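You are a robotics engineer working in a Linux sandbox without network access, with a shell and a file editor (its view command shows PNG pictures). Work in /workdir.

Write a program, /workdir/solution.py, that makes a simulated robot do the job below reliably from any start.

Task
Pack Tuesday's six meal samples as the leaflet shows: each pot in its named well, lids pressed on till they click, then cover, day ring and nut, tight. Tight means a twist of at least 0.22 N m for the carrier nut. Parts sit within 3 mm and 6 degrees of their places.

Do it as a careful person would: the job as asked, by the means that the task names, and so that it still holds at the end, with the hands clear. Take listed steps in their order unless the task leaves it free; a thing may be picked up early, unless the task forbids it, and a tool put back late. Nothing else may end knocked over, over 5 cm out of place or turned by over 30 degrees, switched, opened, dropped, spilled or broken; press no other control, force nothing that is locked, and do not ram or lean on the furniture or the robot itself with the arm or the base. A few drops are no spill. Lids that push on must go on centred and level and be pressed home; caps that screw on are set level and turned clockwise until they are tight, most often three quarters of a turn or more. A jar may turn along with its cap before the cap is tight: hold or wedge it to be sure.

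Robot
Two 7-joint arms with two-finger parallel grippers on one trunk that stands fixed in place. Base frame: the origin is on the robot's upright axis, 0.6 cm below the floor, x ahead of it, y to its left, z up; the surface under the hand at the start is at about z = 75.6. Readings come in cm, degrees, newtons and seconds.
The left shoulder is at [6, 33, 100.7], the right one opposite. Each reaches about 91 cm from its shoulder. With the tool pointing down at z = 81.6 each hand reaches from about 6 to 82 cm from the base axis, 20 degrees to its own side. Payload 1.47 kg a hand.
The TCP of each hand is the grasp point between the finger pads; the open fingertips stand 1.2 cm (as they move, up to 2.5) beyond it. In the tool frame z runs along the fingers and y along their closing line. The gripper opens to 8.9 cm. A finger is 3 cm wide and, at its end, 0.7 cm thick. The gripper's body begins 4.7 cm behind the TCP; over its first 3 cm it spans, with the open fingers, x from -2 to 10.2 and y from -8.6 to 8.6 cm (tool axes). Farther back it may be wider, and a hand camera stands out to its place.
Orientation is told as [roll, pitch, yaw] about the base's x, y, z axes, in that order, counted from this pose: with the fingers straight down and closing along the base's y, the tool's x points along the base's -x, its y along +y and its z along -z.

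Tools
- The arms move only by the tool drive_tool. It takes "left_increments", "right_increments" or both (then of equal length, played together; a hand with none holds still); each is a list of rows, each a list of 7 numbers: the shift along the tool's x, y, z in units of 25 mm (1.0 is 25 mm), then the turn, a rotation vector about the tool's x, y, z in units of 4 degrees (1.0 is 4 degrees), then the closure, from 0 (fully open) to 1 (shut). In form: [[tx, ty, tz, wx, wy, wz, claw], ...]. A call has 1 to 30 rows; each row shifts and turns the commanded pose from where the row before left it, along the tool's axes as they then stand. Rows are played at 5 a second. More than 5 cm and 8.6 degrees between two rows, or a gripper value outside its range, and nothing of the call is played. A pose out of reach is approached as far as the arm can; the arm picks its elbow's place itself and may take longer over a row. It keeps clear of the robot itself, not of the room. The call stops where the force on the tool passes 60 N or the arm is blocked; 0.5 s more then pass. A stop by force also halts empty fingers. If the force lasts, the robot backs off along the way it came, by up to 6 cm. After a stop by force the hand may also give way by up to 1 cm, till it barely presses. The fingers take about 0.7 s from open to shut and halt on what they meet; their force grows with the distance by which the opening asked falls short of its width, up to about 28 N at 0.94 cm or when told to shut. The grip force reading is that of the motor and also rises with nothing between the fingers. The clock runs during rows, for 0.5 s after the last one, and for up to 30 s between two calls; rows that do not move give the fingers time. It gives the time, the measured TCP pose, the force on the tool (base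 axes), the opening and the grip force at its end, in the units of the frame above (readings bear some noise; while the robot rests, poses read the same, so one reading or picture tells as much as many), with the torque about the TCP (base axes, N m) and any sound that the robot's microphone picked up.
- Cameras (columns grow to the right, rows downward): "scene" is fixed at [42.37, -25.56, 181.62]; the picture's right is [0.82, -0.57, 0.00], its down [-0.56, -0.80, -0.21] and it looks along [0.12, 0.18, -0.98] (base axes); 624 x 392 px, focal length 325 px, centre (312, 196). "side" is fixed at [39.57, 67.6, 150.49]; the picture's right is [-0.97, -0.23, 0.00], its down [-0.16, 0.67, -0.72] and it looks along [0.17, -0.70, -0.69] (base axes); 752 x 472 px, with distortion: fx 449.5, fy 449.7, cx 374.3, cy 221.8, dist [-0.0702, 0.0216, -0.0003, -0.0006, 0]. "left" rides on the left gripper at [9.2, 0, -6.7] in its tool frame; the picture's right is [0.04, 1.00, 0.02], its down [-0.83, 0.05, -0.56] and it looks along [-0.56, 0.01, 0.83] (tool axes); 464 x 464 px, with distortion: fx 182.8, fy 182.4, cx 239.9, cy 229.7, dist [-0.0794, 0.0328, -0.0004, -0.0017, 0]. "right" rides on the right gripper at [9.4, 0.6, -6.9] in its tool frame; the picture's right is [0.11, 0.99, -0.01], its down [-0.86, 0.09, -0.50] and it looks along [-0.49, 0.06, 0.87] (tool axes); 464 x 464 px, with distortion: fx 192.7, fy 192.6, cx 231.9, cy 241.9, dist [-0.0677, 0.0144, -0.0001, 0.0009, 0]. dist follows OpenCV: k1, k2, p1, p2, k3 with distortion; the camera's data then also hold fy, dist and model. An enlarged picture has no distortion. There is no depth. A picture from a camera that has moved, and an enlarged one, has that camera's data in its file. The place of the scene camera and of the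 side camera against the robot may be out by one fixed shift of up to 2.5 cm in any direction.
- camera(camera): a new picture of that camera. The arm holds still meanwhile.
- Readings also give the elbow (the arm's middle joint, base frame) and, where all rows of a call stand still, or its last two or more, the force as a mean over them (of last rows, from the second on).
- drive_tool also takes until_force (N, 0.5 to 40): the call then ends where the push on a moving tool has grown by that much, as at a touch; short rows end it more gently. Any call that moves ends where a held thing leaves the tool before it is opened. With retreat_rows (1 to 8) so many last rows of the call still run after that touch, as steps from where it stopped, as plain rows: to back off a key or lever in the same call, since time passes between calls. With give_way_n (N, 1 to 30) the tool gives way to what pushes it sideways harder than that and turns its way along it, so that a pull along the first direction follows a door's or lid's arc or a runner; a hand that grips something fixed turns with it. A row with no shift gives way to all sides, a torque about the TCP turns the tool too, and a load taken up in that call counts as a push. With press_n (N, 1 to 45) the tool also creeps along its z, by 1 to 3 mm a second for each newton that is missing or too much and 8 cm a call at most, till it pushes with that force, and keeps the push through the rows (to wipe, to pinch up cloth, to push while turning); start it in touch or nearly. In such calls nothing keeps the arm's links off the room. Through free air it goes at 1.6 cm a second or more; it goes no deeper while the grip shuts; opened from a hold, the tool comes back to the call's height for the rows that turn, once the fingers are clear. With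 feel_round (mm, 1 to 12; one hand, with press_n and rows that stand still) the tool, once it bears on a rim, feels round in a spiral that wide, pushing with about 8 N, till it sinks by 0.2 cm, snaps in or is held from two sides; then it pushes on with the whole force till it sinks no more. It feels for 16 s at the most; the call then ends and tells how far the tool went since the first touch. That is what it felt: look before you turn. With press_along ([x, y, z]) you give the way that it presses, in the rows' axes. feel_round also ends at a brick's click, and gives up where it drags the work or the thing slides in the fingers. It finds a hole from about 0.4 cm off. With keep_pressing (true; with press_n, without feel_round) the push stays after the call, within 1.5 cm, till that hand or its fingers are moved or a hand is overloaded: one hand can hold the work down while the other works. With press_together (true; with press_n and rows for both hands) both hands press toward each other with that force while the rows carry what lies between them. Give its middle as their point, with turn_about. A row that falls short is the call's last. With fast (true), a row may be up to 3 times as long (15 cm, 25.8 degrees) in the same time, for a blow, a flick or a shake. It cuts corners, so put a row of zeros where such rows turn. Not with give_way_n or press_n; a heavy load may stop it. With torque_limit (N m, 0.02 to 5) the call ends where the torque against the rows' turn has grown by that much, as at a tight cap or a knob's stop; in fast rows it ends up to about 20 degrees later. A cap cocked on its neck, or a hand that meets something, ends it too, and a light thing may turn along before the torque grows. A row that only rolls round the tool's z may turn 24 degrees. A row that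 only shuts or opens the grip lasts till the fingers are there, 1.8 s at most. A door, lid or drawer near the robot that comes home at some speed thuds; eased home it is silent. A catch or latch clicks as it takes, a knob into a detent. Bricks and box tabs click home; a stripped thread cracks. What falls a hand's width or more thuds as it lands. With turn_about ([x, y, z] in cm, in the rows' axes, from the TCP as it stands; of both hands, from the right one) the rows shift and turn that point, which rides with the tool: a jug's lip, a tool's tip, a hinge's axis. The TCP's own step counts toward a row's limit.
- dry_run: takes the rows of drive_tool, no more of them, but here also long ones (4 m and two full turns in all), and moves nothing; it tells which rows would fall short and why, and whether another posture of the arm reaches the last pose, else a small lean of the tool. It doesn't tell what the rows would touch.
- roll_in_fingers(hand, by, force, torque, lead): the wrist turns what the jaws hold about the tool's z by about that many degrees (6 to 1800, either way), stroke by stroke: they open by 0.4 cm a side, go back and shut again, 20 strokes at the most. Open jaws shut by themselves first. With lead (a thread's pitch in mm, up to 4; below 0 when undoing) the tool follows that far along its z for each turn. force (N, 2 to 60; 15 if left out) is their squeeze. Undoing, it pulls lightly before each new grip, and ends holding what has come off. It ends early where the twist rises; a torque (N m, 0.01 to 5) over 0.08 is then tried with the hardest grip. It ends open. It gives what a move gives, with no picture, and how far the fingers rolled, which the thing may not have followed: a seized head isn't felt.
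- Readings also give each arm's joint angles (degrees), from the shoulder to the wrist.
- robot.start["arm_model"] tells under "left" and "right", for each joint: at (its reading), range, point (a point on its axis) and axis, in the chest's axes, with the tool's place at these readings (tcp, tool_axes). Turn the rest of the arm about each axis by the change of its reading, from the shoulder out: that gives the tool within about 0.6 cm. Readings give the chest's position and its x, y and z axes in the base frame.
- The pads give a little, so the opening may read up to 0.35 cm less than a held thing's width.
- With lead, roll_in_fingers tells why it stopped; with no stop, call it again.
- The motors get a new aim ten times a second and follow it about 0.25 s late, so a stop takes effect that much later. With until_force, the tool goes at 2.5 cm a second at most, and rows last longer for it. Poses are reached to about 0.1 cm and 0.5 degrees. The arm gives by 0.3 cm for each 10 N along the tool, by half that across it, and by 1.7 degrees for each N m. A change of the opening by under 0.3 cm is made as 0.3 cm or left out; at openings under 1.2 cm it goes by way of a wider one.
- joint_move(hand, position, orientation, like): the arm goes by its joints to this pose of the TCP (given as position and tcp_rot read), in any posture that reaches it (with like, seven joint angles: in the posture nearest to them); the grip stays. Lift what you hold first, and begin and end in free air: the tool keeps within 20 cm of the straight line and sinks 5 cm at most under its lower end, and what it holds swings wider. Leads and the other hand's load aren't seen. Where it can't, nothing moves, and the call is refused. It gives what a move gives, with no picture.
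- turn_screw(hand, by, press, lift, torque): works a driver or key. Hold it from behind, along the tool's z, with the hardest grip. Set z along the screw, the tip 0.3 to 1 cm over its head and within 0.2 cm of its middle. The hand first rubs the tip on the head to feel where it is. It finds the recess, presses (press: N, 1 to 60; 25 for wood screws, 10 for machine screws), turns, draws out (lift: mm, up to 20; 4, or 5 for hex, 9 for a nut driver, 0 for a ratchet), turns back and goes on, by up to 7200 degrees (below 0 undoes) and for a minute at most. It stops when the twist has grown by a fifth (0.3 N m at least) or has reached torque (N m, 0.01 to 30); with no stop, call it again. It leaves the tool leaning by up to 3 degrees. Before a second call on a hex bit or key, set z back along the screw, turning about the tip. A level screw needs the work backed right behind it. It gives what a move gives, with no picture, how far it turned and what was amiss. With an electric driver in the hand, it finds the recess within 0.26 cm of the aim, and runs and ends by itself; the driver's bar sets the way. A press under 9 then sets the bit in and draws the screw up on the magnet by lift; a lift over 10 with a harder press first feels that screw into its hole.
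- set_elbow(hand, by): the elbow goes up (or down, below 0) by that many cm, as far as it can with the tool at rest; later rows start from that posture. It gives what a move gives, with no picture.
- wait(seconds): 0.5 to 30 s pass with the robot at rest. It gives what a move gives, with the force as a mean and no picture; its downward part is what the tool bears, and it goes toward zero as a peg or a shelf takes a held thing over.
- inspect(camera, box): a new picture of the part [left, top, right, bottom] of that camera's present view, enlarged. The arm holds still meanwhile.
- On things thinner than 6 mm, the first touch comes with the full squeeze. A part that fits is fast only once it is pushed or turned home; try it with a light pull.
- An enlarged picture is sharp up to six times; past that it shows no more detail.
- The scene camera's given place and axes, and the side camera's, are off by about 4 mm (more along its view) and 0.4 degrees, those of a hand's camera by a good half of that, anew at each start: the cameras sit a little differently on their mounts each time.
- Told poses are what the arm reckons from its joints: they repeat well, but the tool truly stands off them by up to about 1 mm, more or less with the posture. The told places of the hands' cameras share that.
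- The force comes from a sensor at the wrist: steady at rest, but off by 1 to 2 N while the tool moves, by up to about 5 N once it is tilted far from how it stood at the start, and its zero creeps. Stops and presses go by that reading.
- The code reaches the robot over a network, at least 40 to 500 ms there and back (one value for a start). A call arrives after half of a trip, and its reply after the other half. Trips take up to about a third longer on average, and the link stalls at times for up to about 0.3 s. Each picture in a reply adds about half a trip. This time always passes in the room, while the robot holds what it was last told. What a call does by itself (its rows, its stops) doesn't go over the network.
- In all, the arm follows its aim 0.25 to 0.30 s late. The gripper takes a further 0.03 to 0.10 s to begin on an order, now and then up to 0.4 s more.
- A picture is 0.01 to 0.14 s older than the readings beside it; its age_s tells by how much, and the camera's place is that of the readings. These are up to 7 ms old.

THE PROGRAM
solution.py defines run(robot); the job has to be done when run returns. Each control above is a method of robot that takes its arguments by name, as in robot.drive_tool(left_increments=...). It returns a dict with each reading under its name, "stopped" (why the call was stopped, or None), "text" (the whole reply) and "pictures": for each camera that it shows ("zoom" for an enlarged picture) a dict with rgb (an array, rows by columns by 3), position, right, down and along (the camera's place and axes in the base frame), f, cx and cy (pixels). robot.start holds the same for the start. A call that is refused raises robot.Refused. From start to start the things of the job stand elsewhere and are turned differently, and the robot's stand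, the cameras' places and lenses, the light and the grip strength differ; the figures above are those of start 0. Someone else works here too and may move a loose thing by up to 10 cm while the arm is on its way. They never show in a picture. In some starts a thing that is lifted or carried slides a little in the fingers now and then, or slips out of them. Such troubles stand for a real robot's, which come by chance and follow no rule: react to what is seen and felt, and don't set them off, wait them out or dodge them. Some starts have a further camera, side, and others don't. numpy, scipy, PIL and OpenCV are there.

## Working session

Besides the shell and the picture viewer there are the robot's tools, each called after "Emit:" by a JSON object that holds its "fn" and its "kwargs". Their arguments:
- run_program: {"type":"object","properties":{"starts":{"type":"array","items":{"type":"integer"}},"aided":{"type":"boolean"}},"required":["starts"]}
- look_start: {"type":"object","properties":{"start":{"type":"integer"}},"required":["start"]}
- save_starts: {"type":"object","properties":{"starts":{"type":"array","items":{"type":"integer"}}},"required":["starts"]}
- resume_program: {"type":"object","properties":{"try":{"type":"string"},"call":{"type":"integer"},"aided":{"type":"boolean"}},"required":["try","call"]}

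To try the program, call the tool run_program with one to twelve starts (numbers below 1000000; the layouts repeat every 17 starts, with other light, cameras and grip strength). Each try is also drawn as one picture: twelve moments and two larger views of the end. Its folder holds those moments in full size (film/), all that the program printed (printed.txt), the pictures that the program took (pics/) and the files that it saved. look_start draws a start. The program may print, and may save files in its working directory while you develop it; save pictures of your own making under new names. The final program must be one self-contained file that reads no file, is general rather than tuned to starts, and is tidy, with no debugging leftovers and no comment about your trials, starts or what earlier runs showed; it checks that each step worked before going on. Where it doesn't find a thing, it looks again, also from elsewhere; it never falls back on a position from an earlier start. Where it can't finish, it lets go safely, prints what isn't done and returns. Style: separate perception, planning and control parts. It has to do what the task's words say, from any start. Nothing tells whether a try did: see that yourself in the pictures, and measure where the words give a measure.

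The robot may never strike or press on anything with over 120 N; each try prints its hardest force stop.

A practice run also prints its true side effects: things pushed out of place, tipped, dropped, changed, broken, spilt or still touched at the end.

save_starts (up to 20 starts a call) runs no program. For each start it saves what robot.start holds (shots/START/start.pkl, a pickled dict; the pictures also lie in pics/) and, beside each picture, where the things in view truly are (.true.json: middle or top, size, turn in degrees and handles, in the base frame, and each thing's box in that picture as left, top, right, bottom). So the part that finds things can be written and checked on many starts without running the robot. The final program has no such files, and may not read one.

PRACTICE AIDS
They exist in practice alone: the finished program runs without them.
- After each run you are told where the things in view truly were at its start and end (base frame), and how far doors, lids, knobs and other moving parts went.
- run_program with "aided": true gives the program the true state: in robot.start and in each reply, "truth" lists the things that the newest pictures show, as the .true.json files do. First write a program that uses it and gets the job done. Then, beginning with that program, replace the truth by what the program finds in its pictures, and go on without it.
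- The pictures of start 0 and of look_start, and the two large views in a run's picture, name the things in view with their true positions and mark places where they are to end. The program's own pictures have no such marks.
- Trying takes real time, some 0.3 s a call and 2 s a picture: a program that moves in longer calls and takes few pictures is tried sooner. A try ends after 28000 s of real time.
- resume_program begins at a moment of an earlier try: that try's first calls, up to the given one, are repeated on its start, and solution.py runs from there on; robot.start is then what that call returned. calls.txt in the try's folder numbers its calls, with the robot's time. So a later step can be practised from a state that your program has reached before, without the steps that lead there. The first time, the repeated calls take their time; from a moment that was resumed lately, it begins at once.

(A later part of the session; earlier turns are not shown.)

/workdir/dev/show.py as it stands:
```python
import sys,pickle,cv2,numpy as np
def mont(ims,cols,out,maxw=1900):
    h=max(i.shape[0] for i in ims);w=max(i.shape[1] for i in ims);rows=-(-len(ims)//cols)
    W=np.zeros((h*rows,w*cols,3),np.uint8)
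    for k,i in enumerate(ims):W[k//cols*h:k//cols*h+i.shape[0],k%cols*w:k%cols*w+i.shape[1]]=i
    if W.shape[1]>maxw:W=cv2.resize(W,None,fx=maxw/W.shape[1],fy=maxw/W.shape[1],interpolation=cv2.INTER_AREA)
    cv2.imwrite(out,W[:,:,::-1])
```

View /workdir/runs/056_start633357/film.png

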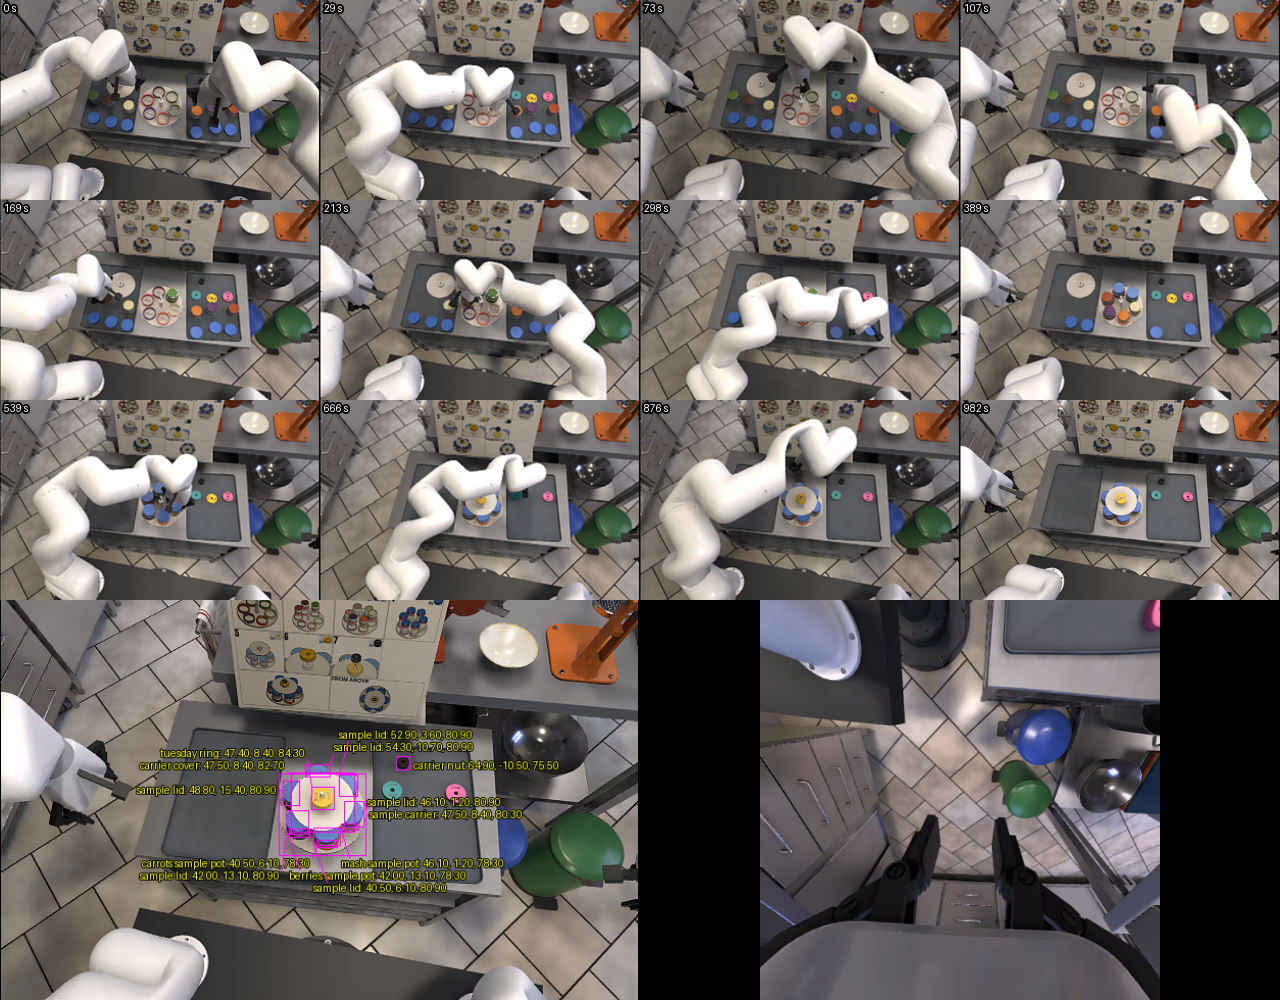

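```bash
cd /workdir && cat src/3_survey.py
```

```text
def find_tray(views, middle, scale):
    """The tray near `middle`, from the dark line of its rim, and how clear that line is."""
    maps = [TopView(view, middle + UP * Tray.RIM_HEIGHT * scale, 32) for view in views]
    line = 0
    for top in maps:
        light = cv2.GaussianBlur(np.log(top.colours.mean(2) + 8), (0, 0), 0.7)
        darker = cv2.morphologyEx(light, cv2.MORPH_BLACKHAT, np.ones((7, 7)))
        line = line + top.seen * darker / (darker + 0.15)
    line /= np.maximum(sum(top.seen for top in maps), 1)
    size, best = len(line), (-1.0, None)
    for yaw in np.arange(-90, 90, 0.75):
        turn = cv2.getRotationMatrix2D((size / 2, size / 2), -yaw, 1)
        turned = cv2.warpAffine(line, turn, (size, size))
        nominal = np.round(Tray.HALF_SIZE * scale / TopView.STEP).astype(int)
        ends, sides = cv2.blur(turned, (2 * nominal[1] - 9, 1)), cv2.blur(turned, (1, 2 * nominal[0] - 9))
        for a, b in itertools.product(*(2 * nominal[:, None] + [-1, 0, 1])):
            total = (np.roll(ends, a // 2, 0) + np.roll(ends, a // 2 - a, 0)
                     + np.roll(sides, b // 2, 1) + np.roll(sides, b // 2 - b, 1)) / 4
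            place = np.unravel_index(total.argmax(), total.shape)
            if total[place] > best[0]:
                offset = np.r_[np.add(place, [a % 2 / 2, b % 2 / 2]) - size / 2, 0] * TopView.STEP
                best = (total[place], Tray(middle + rotation(yaw * UP) @ offset, yaw, scale,
                                           np.array([a, b]) / 2 * TopView.STEP))
    return best


def line_contrast(view, anchors, yaw, lengths):
    """For lines through the anchors, square to yaw: how much lighter their far side is."""
    points = anchors[:, None] + lengths[:, None] * heading(yaw + 90)
    pixels = view.project(points)
    normals = unit(view.project(points + 0.1 * heading(yaw + 90)) - pixels)[..., ::-1] * [-1, 1]
    before, after = (np.log(view.sample(pixels + side * normals, 1.0).mean(2) + 8) for side in (-1.5, 1.5))
    inside = ((pixels > 3) & (pixels < view.size - 3)).all(-1)
    return (np.tanh((after - before) / 0.15) * inside).mean(1)


def find_cart(front_views, shelf_views, carrier, trays):
    """The cart, from the lines of its front edge and of its shelf's lip."""
    best = (-np.inf, None)
    for yaw in np.arange(-10, 10.1, 0.5):
        ahead = heading(yaw)
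        fronts = carrier.on_post(-Carrier.PLATE_HEIGHT) - np.arange(9, 32, 0.15)[:, None] * ahead
        lips = fronts + Cart.shelf_depth * ahead + Cart.SHELF_HEIGHT * UP
        edge = sum(np.abs(line_contrast(view, fronts, yaw, np.arange(-42, 42, 1.5))) for view in front_views)
        lip = sum(line_contrast(view, lips, yaw, np.arange(-20, 20, 1.5)) for view in shelf_views)
        score = edge + 0.7 * ndimage.maximum_filter1d(lip, 3)
        for tray in trays:
            score[fronts @ ahead > (tray.corners() @ ahead).min() + 1.5] -= 1
        if score.max() > best[0]:
            front = fronts[score.argmax()]
            depths = (lips - front) @ ahead
            seen_depth = depths[np.argmax(lip - (np.abs(depths - Cart.shelf_depth) > 3))]
            best = (score.max(), Cart(front, yaw, min(seen_depth, Cart.shelf_depth)))
    return best[1]


# Each colour as: redness, greenness against blue, and lightness against the grey round it.
COLOURS = {
    "peas pot": (0.01, 0.47, 0.10), "stew pot": (0.36, 0.12, 0.01), "soup pot": (0.62, 0.07, 0.14),
    "berries pot": (0.12, -0.31, 0.03), "carrots pot": (0.56, 0.22, 0.20), "mash pot": (0.13, 0.16, 0.20),
    "lid": (-0.40, -0.32, 0.15), "cover": (0.04, 0.04, 0.20), "nut": (0.05, 0.04, -0.10),
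    "Monday ring": (-0.45, 0.08, 0.10), "Tuesday ring": (0.38, 0.44, 0.21),
    "Wednesday ring": (0.42, -0.15, 0.18),
}


def colours_at(view, points, middle, reach=12):
    """The colours at rows of points, against the grey of the level square round `middle`."""
    ticks = np.linspace(-reach, reach, 40)
    around = middle + np.stack(np.meshgrid(ticks, ticks, [0.0]), -1)[:, :, 0]
    greys = np.log(view.sample(view.project(around), 1.5)[view.shows(around)] + 4)
    casts = greys - greys.mean(1, keepdims=True)
    off_grey = np.linalg.norm(casts - np.median(casts, 0), axis=1)
    cast = np.median(casts[off_grey <= np.median(off_grey)], 0)
    red, green, blue = rgb = np.moveaxis((view.sample(view.project(points)) + 4) / np.exp(cast), 2, 0)
    return np.stack([(red - (green + blue) / 2) / rgb.max(0), 0.866 * (green - blue) / rgb.max(0),
                     0.25 * (np.log(rgb.max(0)) - np.median(greys))], 2)


def mean_colour(views, points, blockers):
    seen = [(view, view.shows(points, blockers)) for view in views]
    colours = [np.median(colours_at(view, points[None, shown], points.mean(0))[0], 0)
               for view, shown in seen if shown.mean() > 0.4]
    return np.mean(colours, 0) if colours else np.full(3, 9.0)


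def colour_costs(colours, names):
    known = np.array([COLOURS[name] for name in names])
    return ((np.reshape(colours, (-1, 1, 3)) - known) ** 2).sum(2)


def well_colour(views, carrier, well):
    ring = carrier.scale * (3.03 * heading(np.arange(0, 360, 10.0)) + Carrier.WELL_HEIGHT * UP)
    return mean_colour(views, well + ring, carrier.post())


def name_wells(views, carrier):
    """Which pot belongs in each well; a well's wall has the colour of its food."""
    colours = [well_colour(views, carrier, well) for well in carrier.wells()]
    return tuple(POTS[index] for index in linear_sum_assignment(colour_costs(colours, POTS))[1])


def face_colour(views, part, blockers):
    radius, height = part.scale * np.array(part.shape.face)
    spots = np.vstack([share * radius * heading(np.arange(0, 360, 20.0)) for share in (0.45, 0.6, 0.75)])
    return mean_colour(views, part.base + (spots + height * UP) @ part.axes.T, blockers)


def fit_part(views, part, spread, search, blockers=(), axes=np.eye(3)):
    """Fits a part's rims; spread is that of its shifts along, and its turns about, the axes."""
    def varied(values):
        return part.moved(axes @ values[:3], rotation(axes @ values[3:]), part.middle)

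    fits = [fit_rims(views, lambda values: varied(values).rims(), spread, reach, blockers)
            for reach in {0.2, search}]
    fit = max(fits, key=lambda fit: fit.support)
    return varied(fit.values), fit


# How far a part may be from where it is thought to be: shifts along and turns about x, y, z.
STANDING = [0.5, 0.5, 0.02, 0.01, 0.01, 0.01]
SEATED = [0.1, 0.1, 0.05, 0.01, 0.01, 0.01]
ON_THREAD = [0.08, 0.08, 0.4, 0.01, 0.01, 0.01]
IN_HAND = [0.3, 0.05, 0.3, 0.5, 3.0, 0.5]  # in tool axes
UNSETTLED = [0.5, 0.5, 0.5, 5.0, 5.0, 5.0]
CLEAR_FIT, CLEAR_ASSEMBLY = 0.58, 0.5  # the supports from which on a fit is believed
SURE_SIGHT = 0.54  # a part that seems to stand, but less clearly than this, may have fallen over


def find_loose(view, part, blockers):
    """Fits a part from close by; it keeps its height and its lean unless the view clearly says otherwise."""
    kept, freed = (fit_part([view], part, spread, 0.6, blockers) for spread in (STANDING, UNSETTLED))
    leans = np.linalg.norm(freed[0].axis - part.axis) * part.radius > 0.33
    return freed if freed[1].support > kept[1].support + (0.1 if leans else 0.2) else kept


def lies_upside_down(view, part, blockers):
    """Whether a close view shows a pot's bottom, a lid's hollow, or the side of a day ring without print."""
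    def support(rims, spread, search):
        edges = rim_samples(part.base, part.axes, np.multiply(rims, [part.scale, part.scale, 1]))
        return fit_rims([view], lambda shift: edges + np.r_[shift, np.zeros(7)], [spread] * 3, search,
                        blockers).support

    if part.kind == "pot":
        upturned = ((2.55, 5.87, ALL), (2.64, 3.7, NEAR), (2.645, 2.0, NEAR), (2.5, 0.5, NEAR))
        right, wrong = (max(support(rims, 0.2, search) for search in (0.2, 0.4))
                        for rims in (part.shape.rims, upturned))
        return right < min(0.72, wrong - 0.06)
    if part.kind == "lid":
        return support([(2.65, 1.45, FAR)], 0.03, 0.12) > CLEAR_FIT
    if part.kind == "ring":
        circle = part.scale * heading(np.arange(360.0)) @ part.axes.T
        spots = part.top + np.multiply.outer([1.5, 1.7, 1.9], circle)
        colours = view.sample(view.project(spots))
        ground = ndimage.median_filter(colours, (1, 21, 1), mode="wrap")
        inked = np.linalg.norm(colours - ground, axis=2) > 0.15 * np.linalg.norm(ground + 8, axis=2)
        shown = view.shows(spots, blockers)
        return shown.mean() > 0.5 and inked[shown].mean() < 0.03
    return False


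def find_seated(view, part, blockers=()):
    """Fits a part in its seat; the nut may stand anywhere from there down its thread."""
    if part.kind != "nut":
        return fit_part([view], part, SEATED, 0.3, blockers)
    options = [fit_part([view], part.moved(-drop * UP), ON_THREAD, 0.6, blockers) for drop in (0, 0.35, 0.7)]
    return max(options, key=lambda option: option[1].support)


def find_held(view, part, axes):
    """Fits a part that may have slid or swung between the fingers of a tool with these axes."""
    kept = fit_part([view], part, IN_HAND, 0.5, axes=axes)
    options = [(kept[1].support + 0.08, kept)]
    for turn, tries in ((0, 5), (-7, 2), (7, 2), (-15, 1), (15, 1)):
        swung = part.moved(0, rotation(turn * axes[:, 1]), part.middle)
        shifts = grid(np.arange(-1.5, 1.6, 0.1), [0], np.arange(-0.3, part.grip_depth + 0.2, 0.1)) @ axes.T
        scores = rim_scores([view], swung.rims(), shifts)
        for _ in range(tries):
            shift = shifts[scores.argmax()]
            scores[np.linalg.norm(shifts - shift, axis=1) < 0.35] = 0
            slid, fit = fit_part([view], swung.moved(shift), IN_HAND, 0.2, axes=axes)
            if fit.count > 0.6 * kept[1].count:
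                options.append((fit.support - angle_between(slid.axis, part.axis) / 150, (slid, fit)))
    return max(options, key=lambda option: option[0])[1]


def circle_places(views, middle, reach, radius, blockers=()):
    """Where the views agree on a level circle of this radius, the clearest first."""
    maps = [TopView(view, middle, reach, blockers) for view in views]
    scores, shares = zip(*(top.circles(radius) for top in maps))
    score = sum(ndimage.maximum_filter(one, 3) for one in scores) / np.maximum(sum(shares), 1.5)
    score = cv2.GaussianBlur(score, (0, 0), 0.7)
    peaks = (score == ndimage.maximum_filter(score, 11)) & (score > 0.25)
    return maps[0].points[peaks][np.argsort(-score[peaks])]


def find_standing(views, scene, kind, names):
    """Those of the named parts of one kind that stand upright on a tray or on the cart."""
    scale, solids = scene.carrier.scale, scene.things()
    radius, height = scale * np.array(SHAPES[kind].face)
    middle = scene.carrier.on_post(Tray.FLOOR_HEIGHT - Carrier.PLATE_HEIGHT) + height * UP
    guesses = (Part(kind, kind, scale, scene.floor_under(place))
               for place in circle_places(views, middle, (28, 48), radius, [scene.cart.shelf()]))
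    free = (part for part in guesses if all(solid.distance(part.middle) > 0.7 * radius for solid in solids))
    found, colours, doubts, blockers = [], [], [], [scene.cart.shelf(), *solids]
    shifts = grid(*[np.linspace(-1.2, 1.2, 17)] * 2, [0])
    for part in itertools.islice(free, len(names) + 9):
        near = [view for view in views if view.shows(part.top)]
        part = part.moved(shifts[rim_scores(near, part.rims(), shifts, blockers).argmax()])
        part, fit = fit_part(near, part, STANDING, 0.4, blockers)
        if fit.support > 0.45 and all(level_distance(part.base, other.base) > radius for other in found):
            found.append(replace(part, clarity=fit.clarity))
            colours.append(face_colour(near, part, blockers))
            doubts.append(0.3 * (1 - fit.support))
    costs = np.minimum(colour_costs(colours, names) + np.reshape(doubts, (-1, 1)), 0.25)
    return [replace(found[i], name=names[j]) for i, j in zip(*linear_sum_assignment(costs))
            if costs[i, j] < 0.25]


def over_cart(scene, spacing, heights):
    return grid(scene.cart.front[0] + np.arange(0, 48, spacing),
                scene.carrier.centre[1] + np.arange(-46, 46, spacing), scene.carrier.table + heights)


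def coloured_places(views, scene, name, spacing, blockers):
    """Places above the cart at which the views agree on the named colour, the likeliest first."""
    places = over_cart(scene, spacing, np.arange(1.5, 9, spacing))
    spots = places[:, None] + spacing * grid(*[(-0.7, 0, 0.7)] * 2, [0])
    shades = np.linspace(0.5, 1.1, 5)[:, None] * COLOURS[name]
    votes, voters = np.zeros(len(places)), np.full(len(places), 0.5)
    for view in views:
        if (seen := view.shows(places, blockers)).any():
            colours = colours_at(view, spots[seen], places[seen].mean(0), 25)
            misses = ((colours[:, :, None] - shades) ** 2).sum(3) / (shades ** 2).sum(1)
            votes[seen] += np.sqrt(np.exp(-misses.min(2) / 0.2).mean(1))
            voters += seen
    return places[np.argsort(-votes / voters)]


def rough_matches(views, part, places, turns, shifts, blockers):
    """The part in those turns, and shifts from the places, that best match the views, the likeliest first."""
    guesses, slack = [], 0.07 * part.radius
    for place in places:
        near = [view for view in views if view.shows(place, blockers)]
        close = [solid for solid in blockers if solid.distance(place) < part.radius + 4]
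        turned = [part.moved(place - part.middle, turn, part.middle) for turn in turns]
        scores = np.array([rim_scores(near, one.rims()[::3], shifts, close, slack) for one in turned])
        guesses += [(scores[index].max(), turned[index].moved(shifts[scores[index].argmax()]))
                    for index in np.argsort(-scores.max(1))[:3]]
    return [guess for _, guess in sorted(guesses, key=lambda guess: -guess[0])]


def lying_matches(views, scene, pot, blockers):
    """Where a pot may lie on its side, by its shape alone: dull food hardly shows through its wall."""
    def room(place):
        return min(solid.distance(place) for solid in blockers) / pot.radius

    places = [scene.floor_under(place) + pot.radius * UP for place in over_cart(scene, 3.0, np.zeros(1))]
    guesses = rough_matches(views, pot, [place for place in places if room(place) > 0.3],
                            rotation(90 * heading(np.arange(0, 360, 15.0))),
                            grid(*[np.linspace(-1.4, 1.4, 9)] * 2, [0]), blockers)
    return [guess for guess in guesses if room(guess.middle) > 0.75]


def find_fallen(views, scene, name):
    """The named part where it leans, lies on its side or rests on something; or None."""
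    part = Part(name, kind_of(name), scene.carrier.scale, np.zeros(3))
    size, blockers = part.radius, [scene.cart.shelf(), *(solid.shrunk(0.2) for solid in scene.things())]
    steepest = {"pot": 104, "cover": 52}.get(part.kind, 91)
    turns = [rotation(lean * heading(way)) for lean in range(0, steepest + 1, 13)
             for way in np.linspace(0, 360, int(27 * np.sin(np.radians(lean))) + 1, endpoint=False)]
    shifts = size * grid(*[np.linspace(-0.4, 0.4, 7)] * 2, (-0.3, -0.15, 0, 0.15, 0.3))
    below_plate = Cylinder(scene.carrier.centre, -UP, Carrier.PLATE_RADIUS * part.scale, 10.0)

    def rests(guess, slack):
        """Whether it about touches the cart or a thing on it, without standing inside of it."""
        points = np.vstack([guess.middle, guess.rims()[:, :3]])
        gaps = np.min([solid.distance(points) for solid in (scene.cart.top(), *blockers)], 0)
        return (gaps[0] > 0.2 and gaps.min() < slack and np.quantile(gaps, 0.15) > -slack / 2
                and below_plate.distance(points).min() > -0.7 * slack)

    places = coloured_places(views, scene, name, 0.7 * size, blockers)[:80]
    guesses = rough_matches(views, part, places, turns, shifts, blockers)
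    guesses = [guess for guess in guesses if rests(guess, 1.0 + 0.2 * size)][:50]
    if set(POTS) - {known.name for known in [*scene.loose, *scene.packed.values()]} == {name}:
        guesses += lying_matches(views, scene, part, blockers)[:20]
    found = []
    for guess in guesses:
        if near := [view for view in views if view.shows(guess.middle, blockers)]:
            for search in (0.25 * size, 0.4):
                guess, fit = fit_part(near, guess, UNSETTLED, search, blockers)
            if fit.clarity > CLEAR_FIT and rests(guess, 1.0):
                found.append(replace(guess, clarity=fit.clarity))
    return max(found, key=lambda guess: guess.clarity, default=None)


def find_parts(views, scene, names):
    """Puts those of the named parts that the views show among the scene's loose parts."""
    for kind in ("cover", "pot", "lid", "ring", "nut"):
        if wanted := [name for name in names if kind_of(name) == kind]:
            scene.loose += find_standing(views, scene, kind, wanted)


def fit_assembly(views, scene, search, blockers=()):
    """The scene with the carrier, and all that is packed in it, where the views show them."""
    carrier = scene.carrier
    parts = [part for step, part in scene.packed.items()
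             if lid_step(step) not in scene.packed and part.kind not in ("ring", "nut")]
    plate = [(Carrier.PLATE_RADIUS * carrier.scale, 0.0, FAR)]
    samples = np.vstack([carrier.rims(), rim_samples(carrier.centre, np.eye(3), plate, 120),
                         *(part.rims() for part in parts)])

    def model(values):
        turned = (samples[:, :9] - np.r_[carrier.centre, np.zeros(6)]).reshape(-1, 3)
        turned = (turned @ rotation(values[3] * UP).T).reshape(-1, 9)
        return np.column_stack([turned[:, :3] + carrier.centre + values[:3], turned[:, 3:], samples[:, 9]])

    cores = [solid.shrunk(0.2) for solid in scene.part_solids()]
    fit = fit_rims(views, model, [0.5, 0.5, 0.1, 3], search, [*blockers, *carrier.post(), *cores])
    return scene.with_carrier_moved(np.r_[fit.values[:2], 0], fit.values[3]), fit


def find_assembly(view, scene):
    """Like fit_assembly, for a carrier that may have been moved and turned; or None."""
    fitted, fit = fit_assembly([view], scene, 0.6)
    if fit.support > CLEAR_ASSEMBLY:
        return fitted
    carrier = scene.carrier
    tops = (Carrier.WELL_FACE, SHAPES["pot"].face, (SHAPES["lid"].face[0], 6.3))
    _, seen = find_carrier(view, carrier.centre, 26, [carrier.scale], tops)
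    options = []
    for turn in (seen.yaw - carrier.yaw + 30) % 60 - 30 + np.arange(-180, 180, 60):
        moved, fit = fit_assembly([view], scene.with_carrier_moved(seen.centre - carrier.centre, turn), 1.2)
        doubt = abs(turn) / 1000 - fit.support
        for name in POTS:
            if lid_step(name) not in moved.packed:
                colour = (face_colour([view], moved.packed[name], ()) if name in moved.packed
                          else well_colour([view], moved.carrier, moved.carrier.well(name)))
                doubt += colour_costs(colour, [name]).item()
        if fit.support > CLEAR_ASSEMBLY:
            options.append((doubt, moved))
    return min(options, key=lambda option: option[0])[1] if options else None
```

```bash
cd /workdir && P=runs/056_start633357/pics; python dev/mont.py out/m1.png 4 $P/351_zoom.png $P/376_zoom.png $P/402_zoom.png $P/427_zoom.png $P/453_zoom.png $P/478_zoom.png $P/505_zoom.png $P/511_zoom.png; cat $P/351_zoom.json; cat dev/mont.py; cat dev/lib.py
```

```text
{"position": [53.08, -12.12, 82.98], "right": [-0.0942, 0.9953, 0.0257], "down": [0.5355, 0.0289, 0.844], "along": [0.8393, 0.0932, -0.5357], "f": 1131.7, "cx": 200.5, "cy": 274.4, "age_s": 0.029}import sys
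from PIL import Image, ImageDraw
out=sys.argv[1]; cols=int(sys.argv[2]); fs=sys.argv[3:]
ims=[Image.open(f).convert('RGB') for f in fs]
w=max(i.width for i in ims);h=max(i.height for i in ims)
rows=(len(ims)+cols-1)//cols
W=Image.new('RGB',(w*cols,h*rows))
for k,i in enumerate(ims):
    ImageDraw.Draw(i).text((2,2),fs[k].split('/')[-3][-9:]+'/'+fs[k].split('/')[-1] if fs[k].count('/')>1 else fs[k],fill=(255,255,0))
    W.paste(i,((k%cols)*w,(k//cols)*h))
if W.width>2000: W=W.resize((2000,W.height*2000//W.width),Image.LANCZOS)
W.save(out)
import glob,pickle,json,os,sys,time
for _f in sorted(glob.glob('/workdir/src/[0-9]_*.py')): exec(compile(open(_f).read(),_f,'exec'),globals())
sys.path.insert(0,"/workdir/dev")
from show import mont
np.set_printoptions(suppress=True,precision=2,linewidth=200)
def overlay(v,samples,blockers=(),im=None,z=1,col=(0,255,255)):
    if im is None: im=cv2.resize(v.picture['rgb'],None,fx=z,fy=z,interpolation=cv2.INTER_CUBIC)
    for u in v.project(samples[visible_rims(v,samples,blockers),:3]): cv2.circle(im,(int(u[0]*z),int(u[1]*z)),1,col,-1)
    return im
def load9(s):
    d=pickle.load(open(f'/workdir/runs/009_start{s}/data.pkl','rb'));T=d['start']['truth'];ct=[t for t in T if t['name']=='sample carrier'][0]
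    c=Carrier(**d['cal']['left'][0]);c.centre[2]=ct['foot_top_z'][0]+1.22*c.scale;V={};R=[]
    for side in('left','right'):
        mk=lambda tag,e:[View(x['pic'],e,hand_solids(Pose(x['p'],x['R']),x['w'])) for x in d['D'] if x['tag']==tag and x['side']==side]
        c,f=fit_carrier(mk('carrier',np.zeros(6)),c,[1,1,.01,3,.04],.8,mount_spread=[.25]*6);R.append((c,f))
        for tag in('carrier','tray','shelf'):V[tag,side]=mk(tag,f.values[5:])
    return c,V,T,R
S9=[17,18,19,20,21,22,24,26,27,28,29,30]
def revive(o):
    if isinstance(o,(list,tuple)):return type(o)(map(revive,o))
    if isinstance(o,dict):
        d={k:revive(v) for k,v in o.items() if k!='_cls'}
        if '_cls' not in o:return d
        x=object.__new__(globals()[o['_cls']]);x.__dict__.update(d)
        if o['_cls']=='View':x.blurred={}
        return x
    return o
def undump(f):return revive(pickle.load(open(f,'rb')))
def loadpic(f):
    d=json.load(open(f.replace('.png','.json')));d={k:(np.array(v) if isinstance(v,list) else v) for k,v in d.items()}
    d['rgb']=cv2.imread(f)[:,:,::-1].copy();return d
```

View /workdir/out/m1.png

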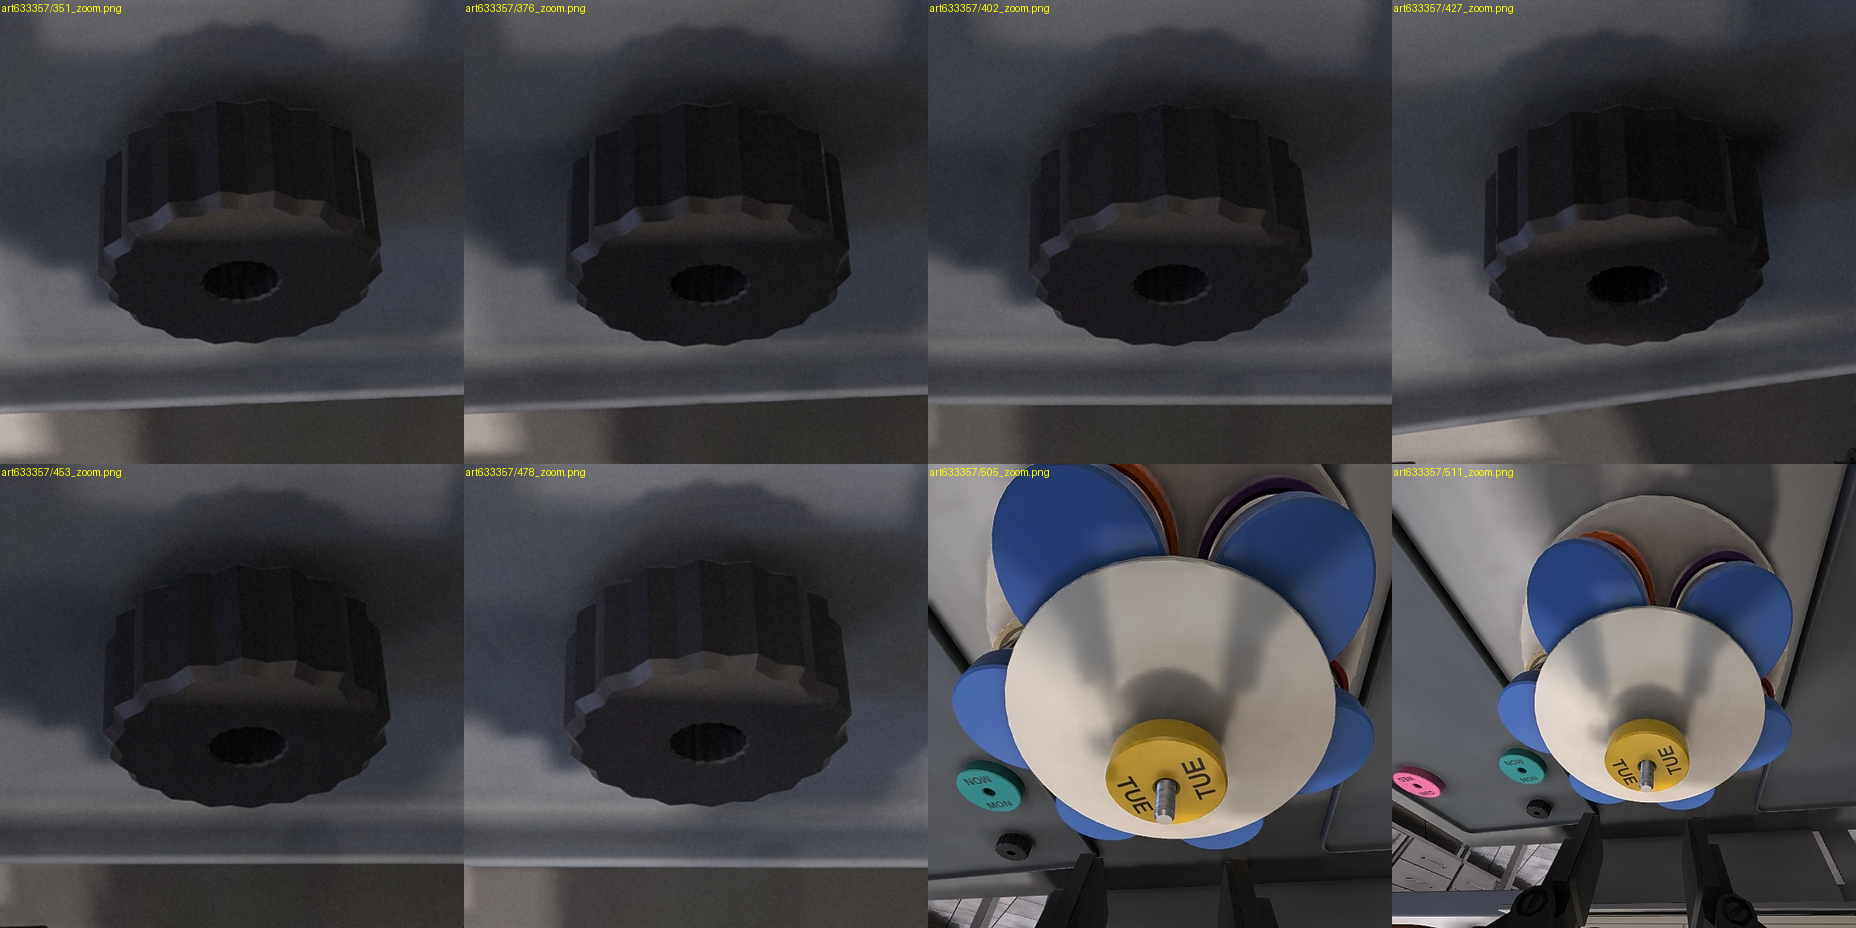

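```bash
cd /workdir && cat src/2_vision.py; grep -n "SHAPES = " -B22 -A32 src/1_model.py
```

```text
# ======================================================================================
# Perception
# ======================================================================================

class View:
    """A picture and its camera; error is the camera's shift and turn on its mount."""

    def __init__(self, picture, error=np.zeros(6), hand=()):
        self.picture = picture
        self.hand = list(hand)  # the solids of the hand that carries the camera
        axes = np.column_stack([picture[key] for key in ("right", "down", "along")])
        self.eye = np.asarray(picture["position"]) + axes @ error[:3]
        self.axes = axes @ rotation(error[3:])
        self.size = np.array(picture["rgb"].shape[1::-1])
        self.blurred = {}

    def corrected(self, error):
        return View(self.picture, error, self.hand)

    def project(self, points):
        data = self.picture
        local = (points - self.eye) @ self.axes
        depth = np.maximum(local[..., 2], 0.01)
        x, y = np.clip(local[..., 0] / depth, -2, 2), np.clip(local[..., 1] / depth, -2, 2)
        if data.get("dist") is not None:
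            k1, k2, p1, p2, k3 = data["dist"]
            r2 = np.minimum(x * x + y * y, 3.0)
            gain = 1 + r2 * (k1 + r2 * (k2 + r2 * k3))
            x, y = (x * gain + 2 * p1 * x * y + p2 * (r2 + 2 * x * x),
                    y * gain + p1 * (r2 + 2 * y * y) + 2 * p2 * x * y)
        return np.stack([data["f"] * x + data["cx"], data.get("fy", data["f"]) * y + data["cy"]], -1)

    def shows(self, points, blockers=()):
        pixels = self.project(points)
        seen = ((pixels > 3) & (pixels < self.size - 3)).all(-1)
        for solid in [*self.hand, *blockers]:
            seen &= ~solid.hides(points, self.eye)
        return seen

    def sample(self, pixels, blur=0.5):
        """The colours at a two-dimensional array of pixel places."""
        if blur not in self.blurred:
            self.blurred[blur] = cv2.GaussianBlur(np.asarray(self.picture["rgb"], np.float32), (0, 0), blur)
        pixels = (pixels - 0.5).astype(np.float32)
        return cv2.remap(self.blurred[blur], pixels[..., 0], pixels[..., 1], cv2.INTER_LINEAR,
                         borderMode=cv2.BORDER_REPLICATE)

    def pixels_per_cm(self, point):
        return self.picture["f"] / max((point - self.eye) @ self.axes[:, 2], 5.0)

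    def edges_across(self, pixels, normals, span):
        """The strongest edges within span of each pixel: their offsets and their weights."""
        steps = np.arange(-np.ceil(span) - 2, np.ceil(span) + 2.1, 0.5)
        profile = self.sample(pixels[:, None] + normals[:, None] * steps[:, None], 0.7)
        slope = np.linalg.norm(ndimage.gaussian_filter1d(profile, 1.3, axis=1, order=1), axis=2)
        before, here, after = slope[:, 3:-5], slope[:, 4:-4], slope[:, 5:-3]
        strength = here / (1.0 + profile[:, 4:-4].mean(2) / 60) * ((here > before) & (here >= after))
        offset = steps[4:-4] + 0.25 * (before - after) / np.minimum(before - 2 * here + after, -1e-6)
        best = np.argsort(-strength, axis=1)[:, :4]
        strength = np.take_along_axis(strength, best, 1)
        return np.take_along_axis(offset, best, 1), strength ** 3 / (1 + strength ** 3)


@dataclass
class Fit:
    """The values that draw a model onto a picture's edges, and how well it then lies on them."""
    values: np.ndarray
    support: float  # the share of the visible rim points that lie on an edge
    count: int      # how many rim points were visible

    @property
    def clarity(self):
        """The support, lessened where it rests on few points."""
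        return self.support * self.count / (self.count + 30)


def visible_rims(view, samples, blockers):
    facing = (unit(view.eye - samples[:, :3]) * samples[:, 3:6]).sum(1)
    half = samples[:, 9]
    return ((half == ALL) | (facing * half > 0.03)) & view.shows(samples[:, :3], blockers)


def rim_normals(view, samples):
    """The directions, in the picture, that cross the rims."""
    along = view.project(samples[:, :3] + 0.01 * samples[:, 6:9]) - view.project(samples[:, :3])
    return unit(along[:, ::-1] * [1, -1])


def rim_scores(views, samples, shifts, blockers=(), slack=0.1):
    """For each shift of the rims, roughly what share of them lies within `slack` of edges."""
    scores = [np.zeros((len(shifts), len(samples) // 2))]  # rims that few views show count less
    for view in views:
        if len(seen := samples[visible_rims(view, samples, blockers)]):
            pixels = view.project(seen[:, :3] + shifts[:, None])
            across = rim_normals(view, seen) * max(1.0, slack * view.pixels_per_cm(seen[0, :3]))
            before, after = view.sample(pixels - across), view.sample(pixels + across)
            contrast = ((after - before) ** 2).sum(2) / (6 + (before + after).mean(2) / 20) ** 2
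            scores.append(contrast / (1 + contrast))
    return np.hstack(scores).mean(1)


def fit_rims(views, model, spread, search, blockers=(), mount_spread=None):
    """Draws a model's rims onto the edges in the views, from up to `search` cm away.

    model(values) gives the rim samples; the values start at zero and have this prior spread.
    With mount_spread, the camera's error on its mount is fitted as six further values.
    """
    size = len(spread)
    spread = np.r_[spread, [] if mount_spread is None else mount_spread]
    values = np.zeros(len(spread))
    nudges = np.vstack([0 * spread, np.diag(spread * 1e-3)])
    support, count = 0.0, 0
    for stage, reach in enumerate([*np.geomspace(search, 0.12, 5), 0.08]):
        trials = [model(trial[:size]) for trial in values + nudges]
        if stage % 3 == 0:
            visible = [visible_rims(view, trials[0], blockers) for view in views]
        rows = []
        for view, seen in zip(views, visible):
            if not seen.any():
                continue
            cameras = [view if mount_spread is None else view.corrected(trial[size:])
                       for trial in values + nudges]
            samples = trials[0][seen]
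            pixels = np.stack([c.project(t[seen, :3]) for c, t in zip(cameras, trials)])
            normals = rim_normals(cameras[0], samples)
            span = max(reach * view.pixels_per_cm(samples[:, :3].mean(0)), 2.0)
            slopes = ((pixels[1:] - pixels[0]) * normals).sum(2).T * 1e3
            offsets, weights = view.edges_across(pixels[0], normals, span)
            rows.append((slopes / span, offsets / span, weights))
        if not rows:
            return Fit(values, 0.0, 0)
        slopes, offsets, weights = (np.vstack(column) for column in zip(*rows))
        step = np.zeros(len(spread))
        for width in (0.6, 0.5, 0.4, 0.33, 0.33):
            match = weights * np.exp(-0.5 * ((offsets - (slopes @ step)[:, None]) / width) ** 2)
            total = match.sum(1)
            target = (match * offsets).sum(1) / (total + 1e-9)
            weighted = slopes.T * (total / (total + 0.3) / width ** 2)
            step = np.linalg.solve(weighted @ slopes + np.eye(len(spread)),
                                   weighted @ target - values / spread)
        values = values + step * spread
        on_edge = np.abs(offsets - (slopes @ step)[:, None]) < 0.7
        support, count = float((weights * on_edge).max(1).mean()), len(weights)
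    return Fit(values, support, count)


class TopView:
    """A view redrawn as a map of the level plane through `middle`; rows run along x."""
    STEP = 0.2

    def __init__(self, view, middle, reach, blockers=()):
        xs, ys = (np.arange(-half, half, self.STEP) for half in np.broadcast_to(reach, 2))
        self.points = middle + np.stack(np.meshgrid(xs, ys, [0.0], indexing="ij"), -1)[:, :, 0]
        blur = max(0.5, 0.4 * self.STEP * view.pixels_per_cm(middle))
        self.colours = view.sample(view.project(self.points), min(blur, 2.5))
        coarse = view.shows(self.points[2::4, 2::4], blockers).astype(np.float32)
        self.seen = cv2.resize(coarse, (len(ys), len(xs)), interpolation=cv2.INTER_NEAREST)
        smooth = cv2.GaussianBlur(self.colours, (0, 0), 0.7)
        dx, dy = np.gradient(smooth, axis=(0, 1))
        floor = (1.0 + smooth.mean(2) / 35) ** 2
        weight = self.seen / ((dx * dx + dy * dy).sum(2) + floor)
        # The strength of the edges, times the cosine and the sine of twice their direction.
        self.edges = (dx * dx - dy * dy).sum(2) * weight, 2 * (dx * dy).sum(2) * weight

    def circles(self, radius):
        """How much of a circle round each point is an edge, and how much of it is in view."""
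        ticks = np.arange(-int(radius / self.STEP) - 3, int(radius / self.STEP) + 4) * self.STEP
        x, y = np.meshgrid(ticks, ticks, indexing="ij")
        ring = np.exp(-0.5 * ((np.hypot(x, y) - radius) / (0.5 * self.STEP)) ** 2)
        ring, twice = ring / ring.sum(), 2 * np.arctan2(y, x)

        def gather(image, kernel):
            return cv2.filter2D(image, -1, kernel, borderType=cv2.BORDER_CONSTANT)

        score = gather(self.edges[0], ring * np.cos(twice)) + gather(self.edges[1], ring * np.sin(twice))
        return score, gather(self.seen, ring)


def find_carrier(view, middle, reach, scales, tops=(Carrier.WELL_FACE,)):
    """The best place for the plate and a ring of six circles, each like one of `tops`."""
    plate_map = TopView(view, middle, reach)
    top_maps = [TopView(view, middle + UP * height * np.mean(scales), reach) for _, height in tops]
    best = (-1.0, None)
    for scale in scales:
        plate = ndimage.maximum_filter(plate_map.circles(Carrier.PLATE_RADIUS * scale)[0], 3)
        wells = np.max([top_map.circles(radius * scale)[0]
                        for top_map, (radius, _) in zip(top_maps, tops)], 0)
        for yaw in range(0, 60, 2):
            shifts = Carrier(np.zeros(3), yaw, scale).wells()[:, :2] / TopView.STEP
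            total = plate + sum(np.roll(wells, -shift, (0, 1)) for shift in shifts.round().astype(int))
            place = np.unravel_index(total.argmax(), total.shape)
            if total[place] / 7 > best[0]:
                best = (total[place] / 7, Carrier(plate_map.points[place], float(yaw), scale))
    return best


def fit_carrier(views, carrier, spread, search, blockers=(), mount_spread=None):
    """Fits the wells; spread is that of x, y, z, yaw and scale."""
    def varied(values):
        return replace(carrier, centre=carrier.centre + values[:3], yaw=carrier.yaw + values[3],
                       scale=carrier.scale + values[4])

    fit = fit_rims(views, lambda values: varied(values).rims(), spread, search,
                   [*carrier.post(), *blockers], mount_spread)
    return varied(fit.values), fit


def sight_carrier(view, middle, reach):
    """The carrier as one view shows it, if its plate were as high as `middle`; or None."""
    score, carrier = find_carrier(view, middle, reach, np.arange(0.8, 1.17, 0.04))
    if score < 0.45:
        return None
    for search in (1.2, 0.5):
        carrier, _ = fit_carrier([view], carrier, [1, 1, 0.01, 3, 0.04], search)
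    return carrier


def at_height(carrier, view, height):
    """The carrier that looks the same in this view, with its plate at another height."""
    ratio = (view.eye[2] - height) / (view.eye[2] - carrier.centre[2])
    centre = view.eye + ratio * (carrier.centre - view.eye)
    return replace(carrier, centre=centre, scale=ratio * carrier.scale)


def triangulate_carrier(views, sightings):
    """The carrier where the lines of sight to its sightings cross."""
    rays = [unit(seen.centre - view.eye) for view, seen in zip(views, sightings)]
    across = [np.eye(3) - np.outer(ray, ray) for ray in rays]
    centre = np.linalg.solve(sum(across), sum(a @ view.eye for a, view in zip(across, views)))
    return at_height(sightings[0], views[0], centre[2])


def calibrate_camera(views, carrier):
    """Fits the carrier, of known height, together with the error of the camera that took the views."""
    results = [fit_carrier(views, carrier, [1, 1, 0.005, 3, 0.04], search, mount_spread=[0.25] * 6)
               for search in (1.5, 0.8, 0.5)]
    return max(results, key=lambda result: result[1].support)


54-
55-def bearing(vector):
56-    return np.degrees(np.arctan2(vector[..., 1], vector[..., 0]))
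57-
58-
59-def level_distance(a, b):
60-    return np.linalg.norm(np.asarray(a)[..., :2] - np.asarray(b)[..., :2], axis=-1)
61-
62-
63-def angle_between(a, b):
64-    return np.degrees(np.arccos(np.clip(a @ b, -1, 1)))
65-
66-
67-@dataclass(frozen=True)
68-class Shape:
69-    """A round part at its nominal size; heights count from its underside."""
70-    stack: tuple  # the cylinders that it fills: (radius, bottom, top); the last is gripped
71-    face: tuple   # the coloured disc that is seen from above: (radius, height)
72-    rims: tuple   # its sharp circles: (radius, height, visible half)
73-    tips: tuple   # how high the fingertips may stand in a grasp, the surest first
74-
75-
76:SHAPES = {
77-    "pot": Shape(((2.64, 0.0, 5.9),), (2.5, 5.65),
78-                 ((2.5, 5.9, ALL), (2.5, 5.4, ALL), (2.64, 2.2, NEAR), (2.645, 3.9, NEAR),
79-                  (2.59, 0.08, NEAR)), (3.0, 4.3, 1.5)),
80-    "lid": Shape(((3.0, 0.0, 1.63),), (2.95, 1.55),
81-                 ((2.98, 1.55, FAR), (2.88, 1.63, NEAR), (3.0, 1.5, NEAR), (3.0, 0.0, NEAR)),
82-                 (0.35, 0.7, 1.12)),
83-    "cover": Shape(((7.6, 0.0, 0.4), (1.68, 0.4, 1.9)), (7.59, 0.4),
84-                   ((7.59, 0.4, ALL), (1.68, 1.9, ALL), (0.49, 1.9, ALL)), (0.7,)),
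85-    "ring": Shape(((2.64, 0.0, 1.3),), (2.58, 1.25),
86-                  ((2.53, 1.3, ALL), (2.64, 1.18, NEAR), (2.64, 0.03, NEAR), (0.59, 1.3, ALL)), (0.3, 0.65)),
87-    "nut": Shape(((1.66, 0.0, 1.9),), (1.6, 1.85),
88-                 ((1.53, 1.9, ALL), (1.62, 0.5, NEAR), (0.46, 1.9, ALL)), (0.4, 1.15)),
89-}
90-
91-
92-def rim_samples(base, axes, rims, count=48):
93-    """Points on coaxial circles, as rows of: point, outward normal, tangent, visible half."""
94-    ring = heading(np.arange(count) * 360 / count)
95-    outward, tangent = ring @ axes.T, np.cross(UP, ring) @ axes.T
96-    return np.vstack([
97-        np.column_stack([base + height * axes[:, 2] + radius * outward, outward, tangent,
98-                         np.full(count, half)]) for radius, height, half in rims])
99-
100-
101-@dataclass
102-class Cylinder:
103-    base: np.ndarray
104-    axis: np.ndarray
105-    radius: float
106-    height: float
107-
108-    def distance(self, points):
```

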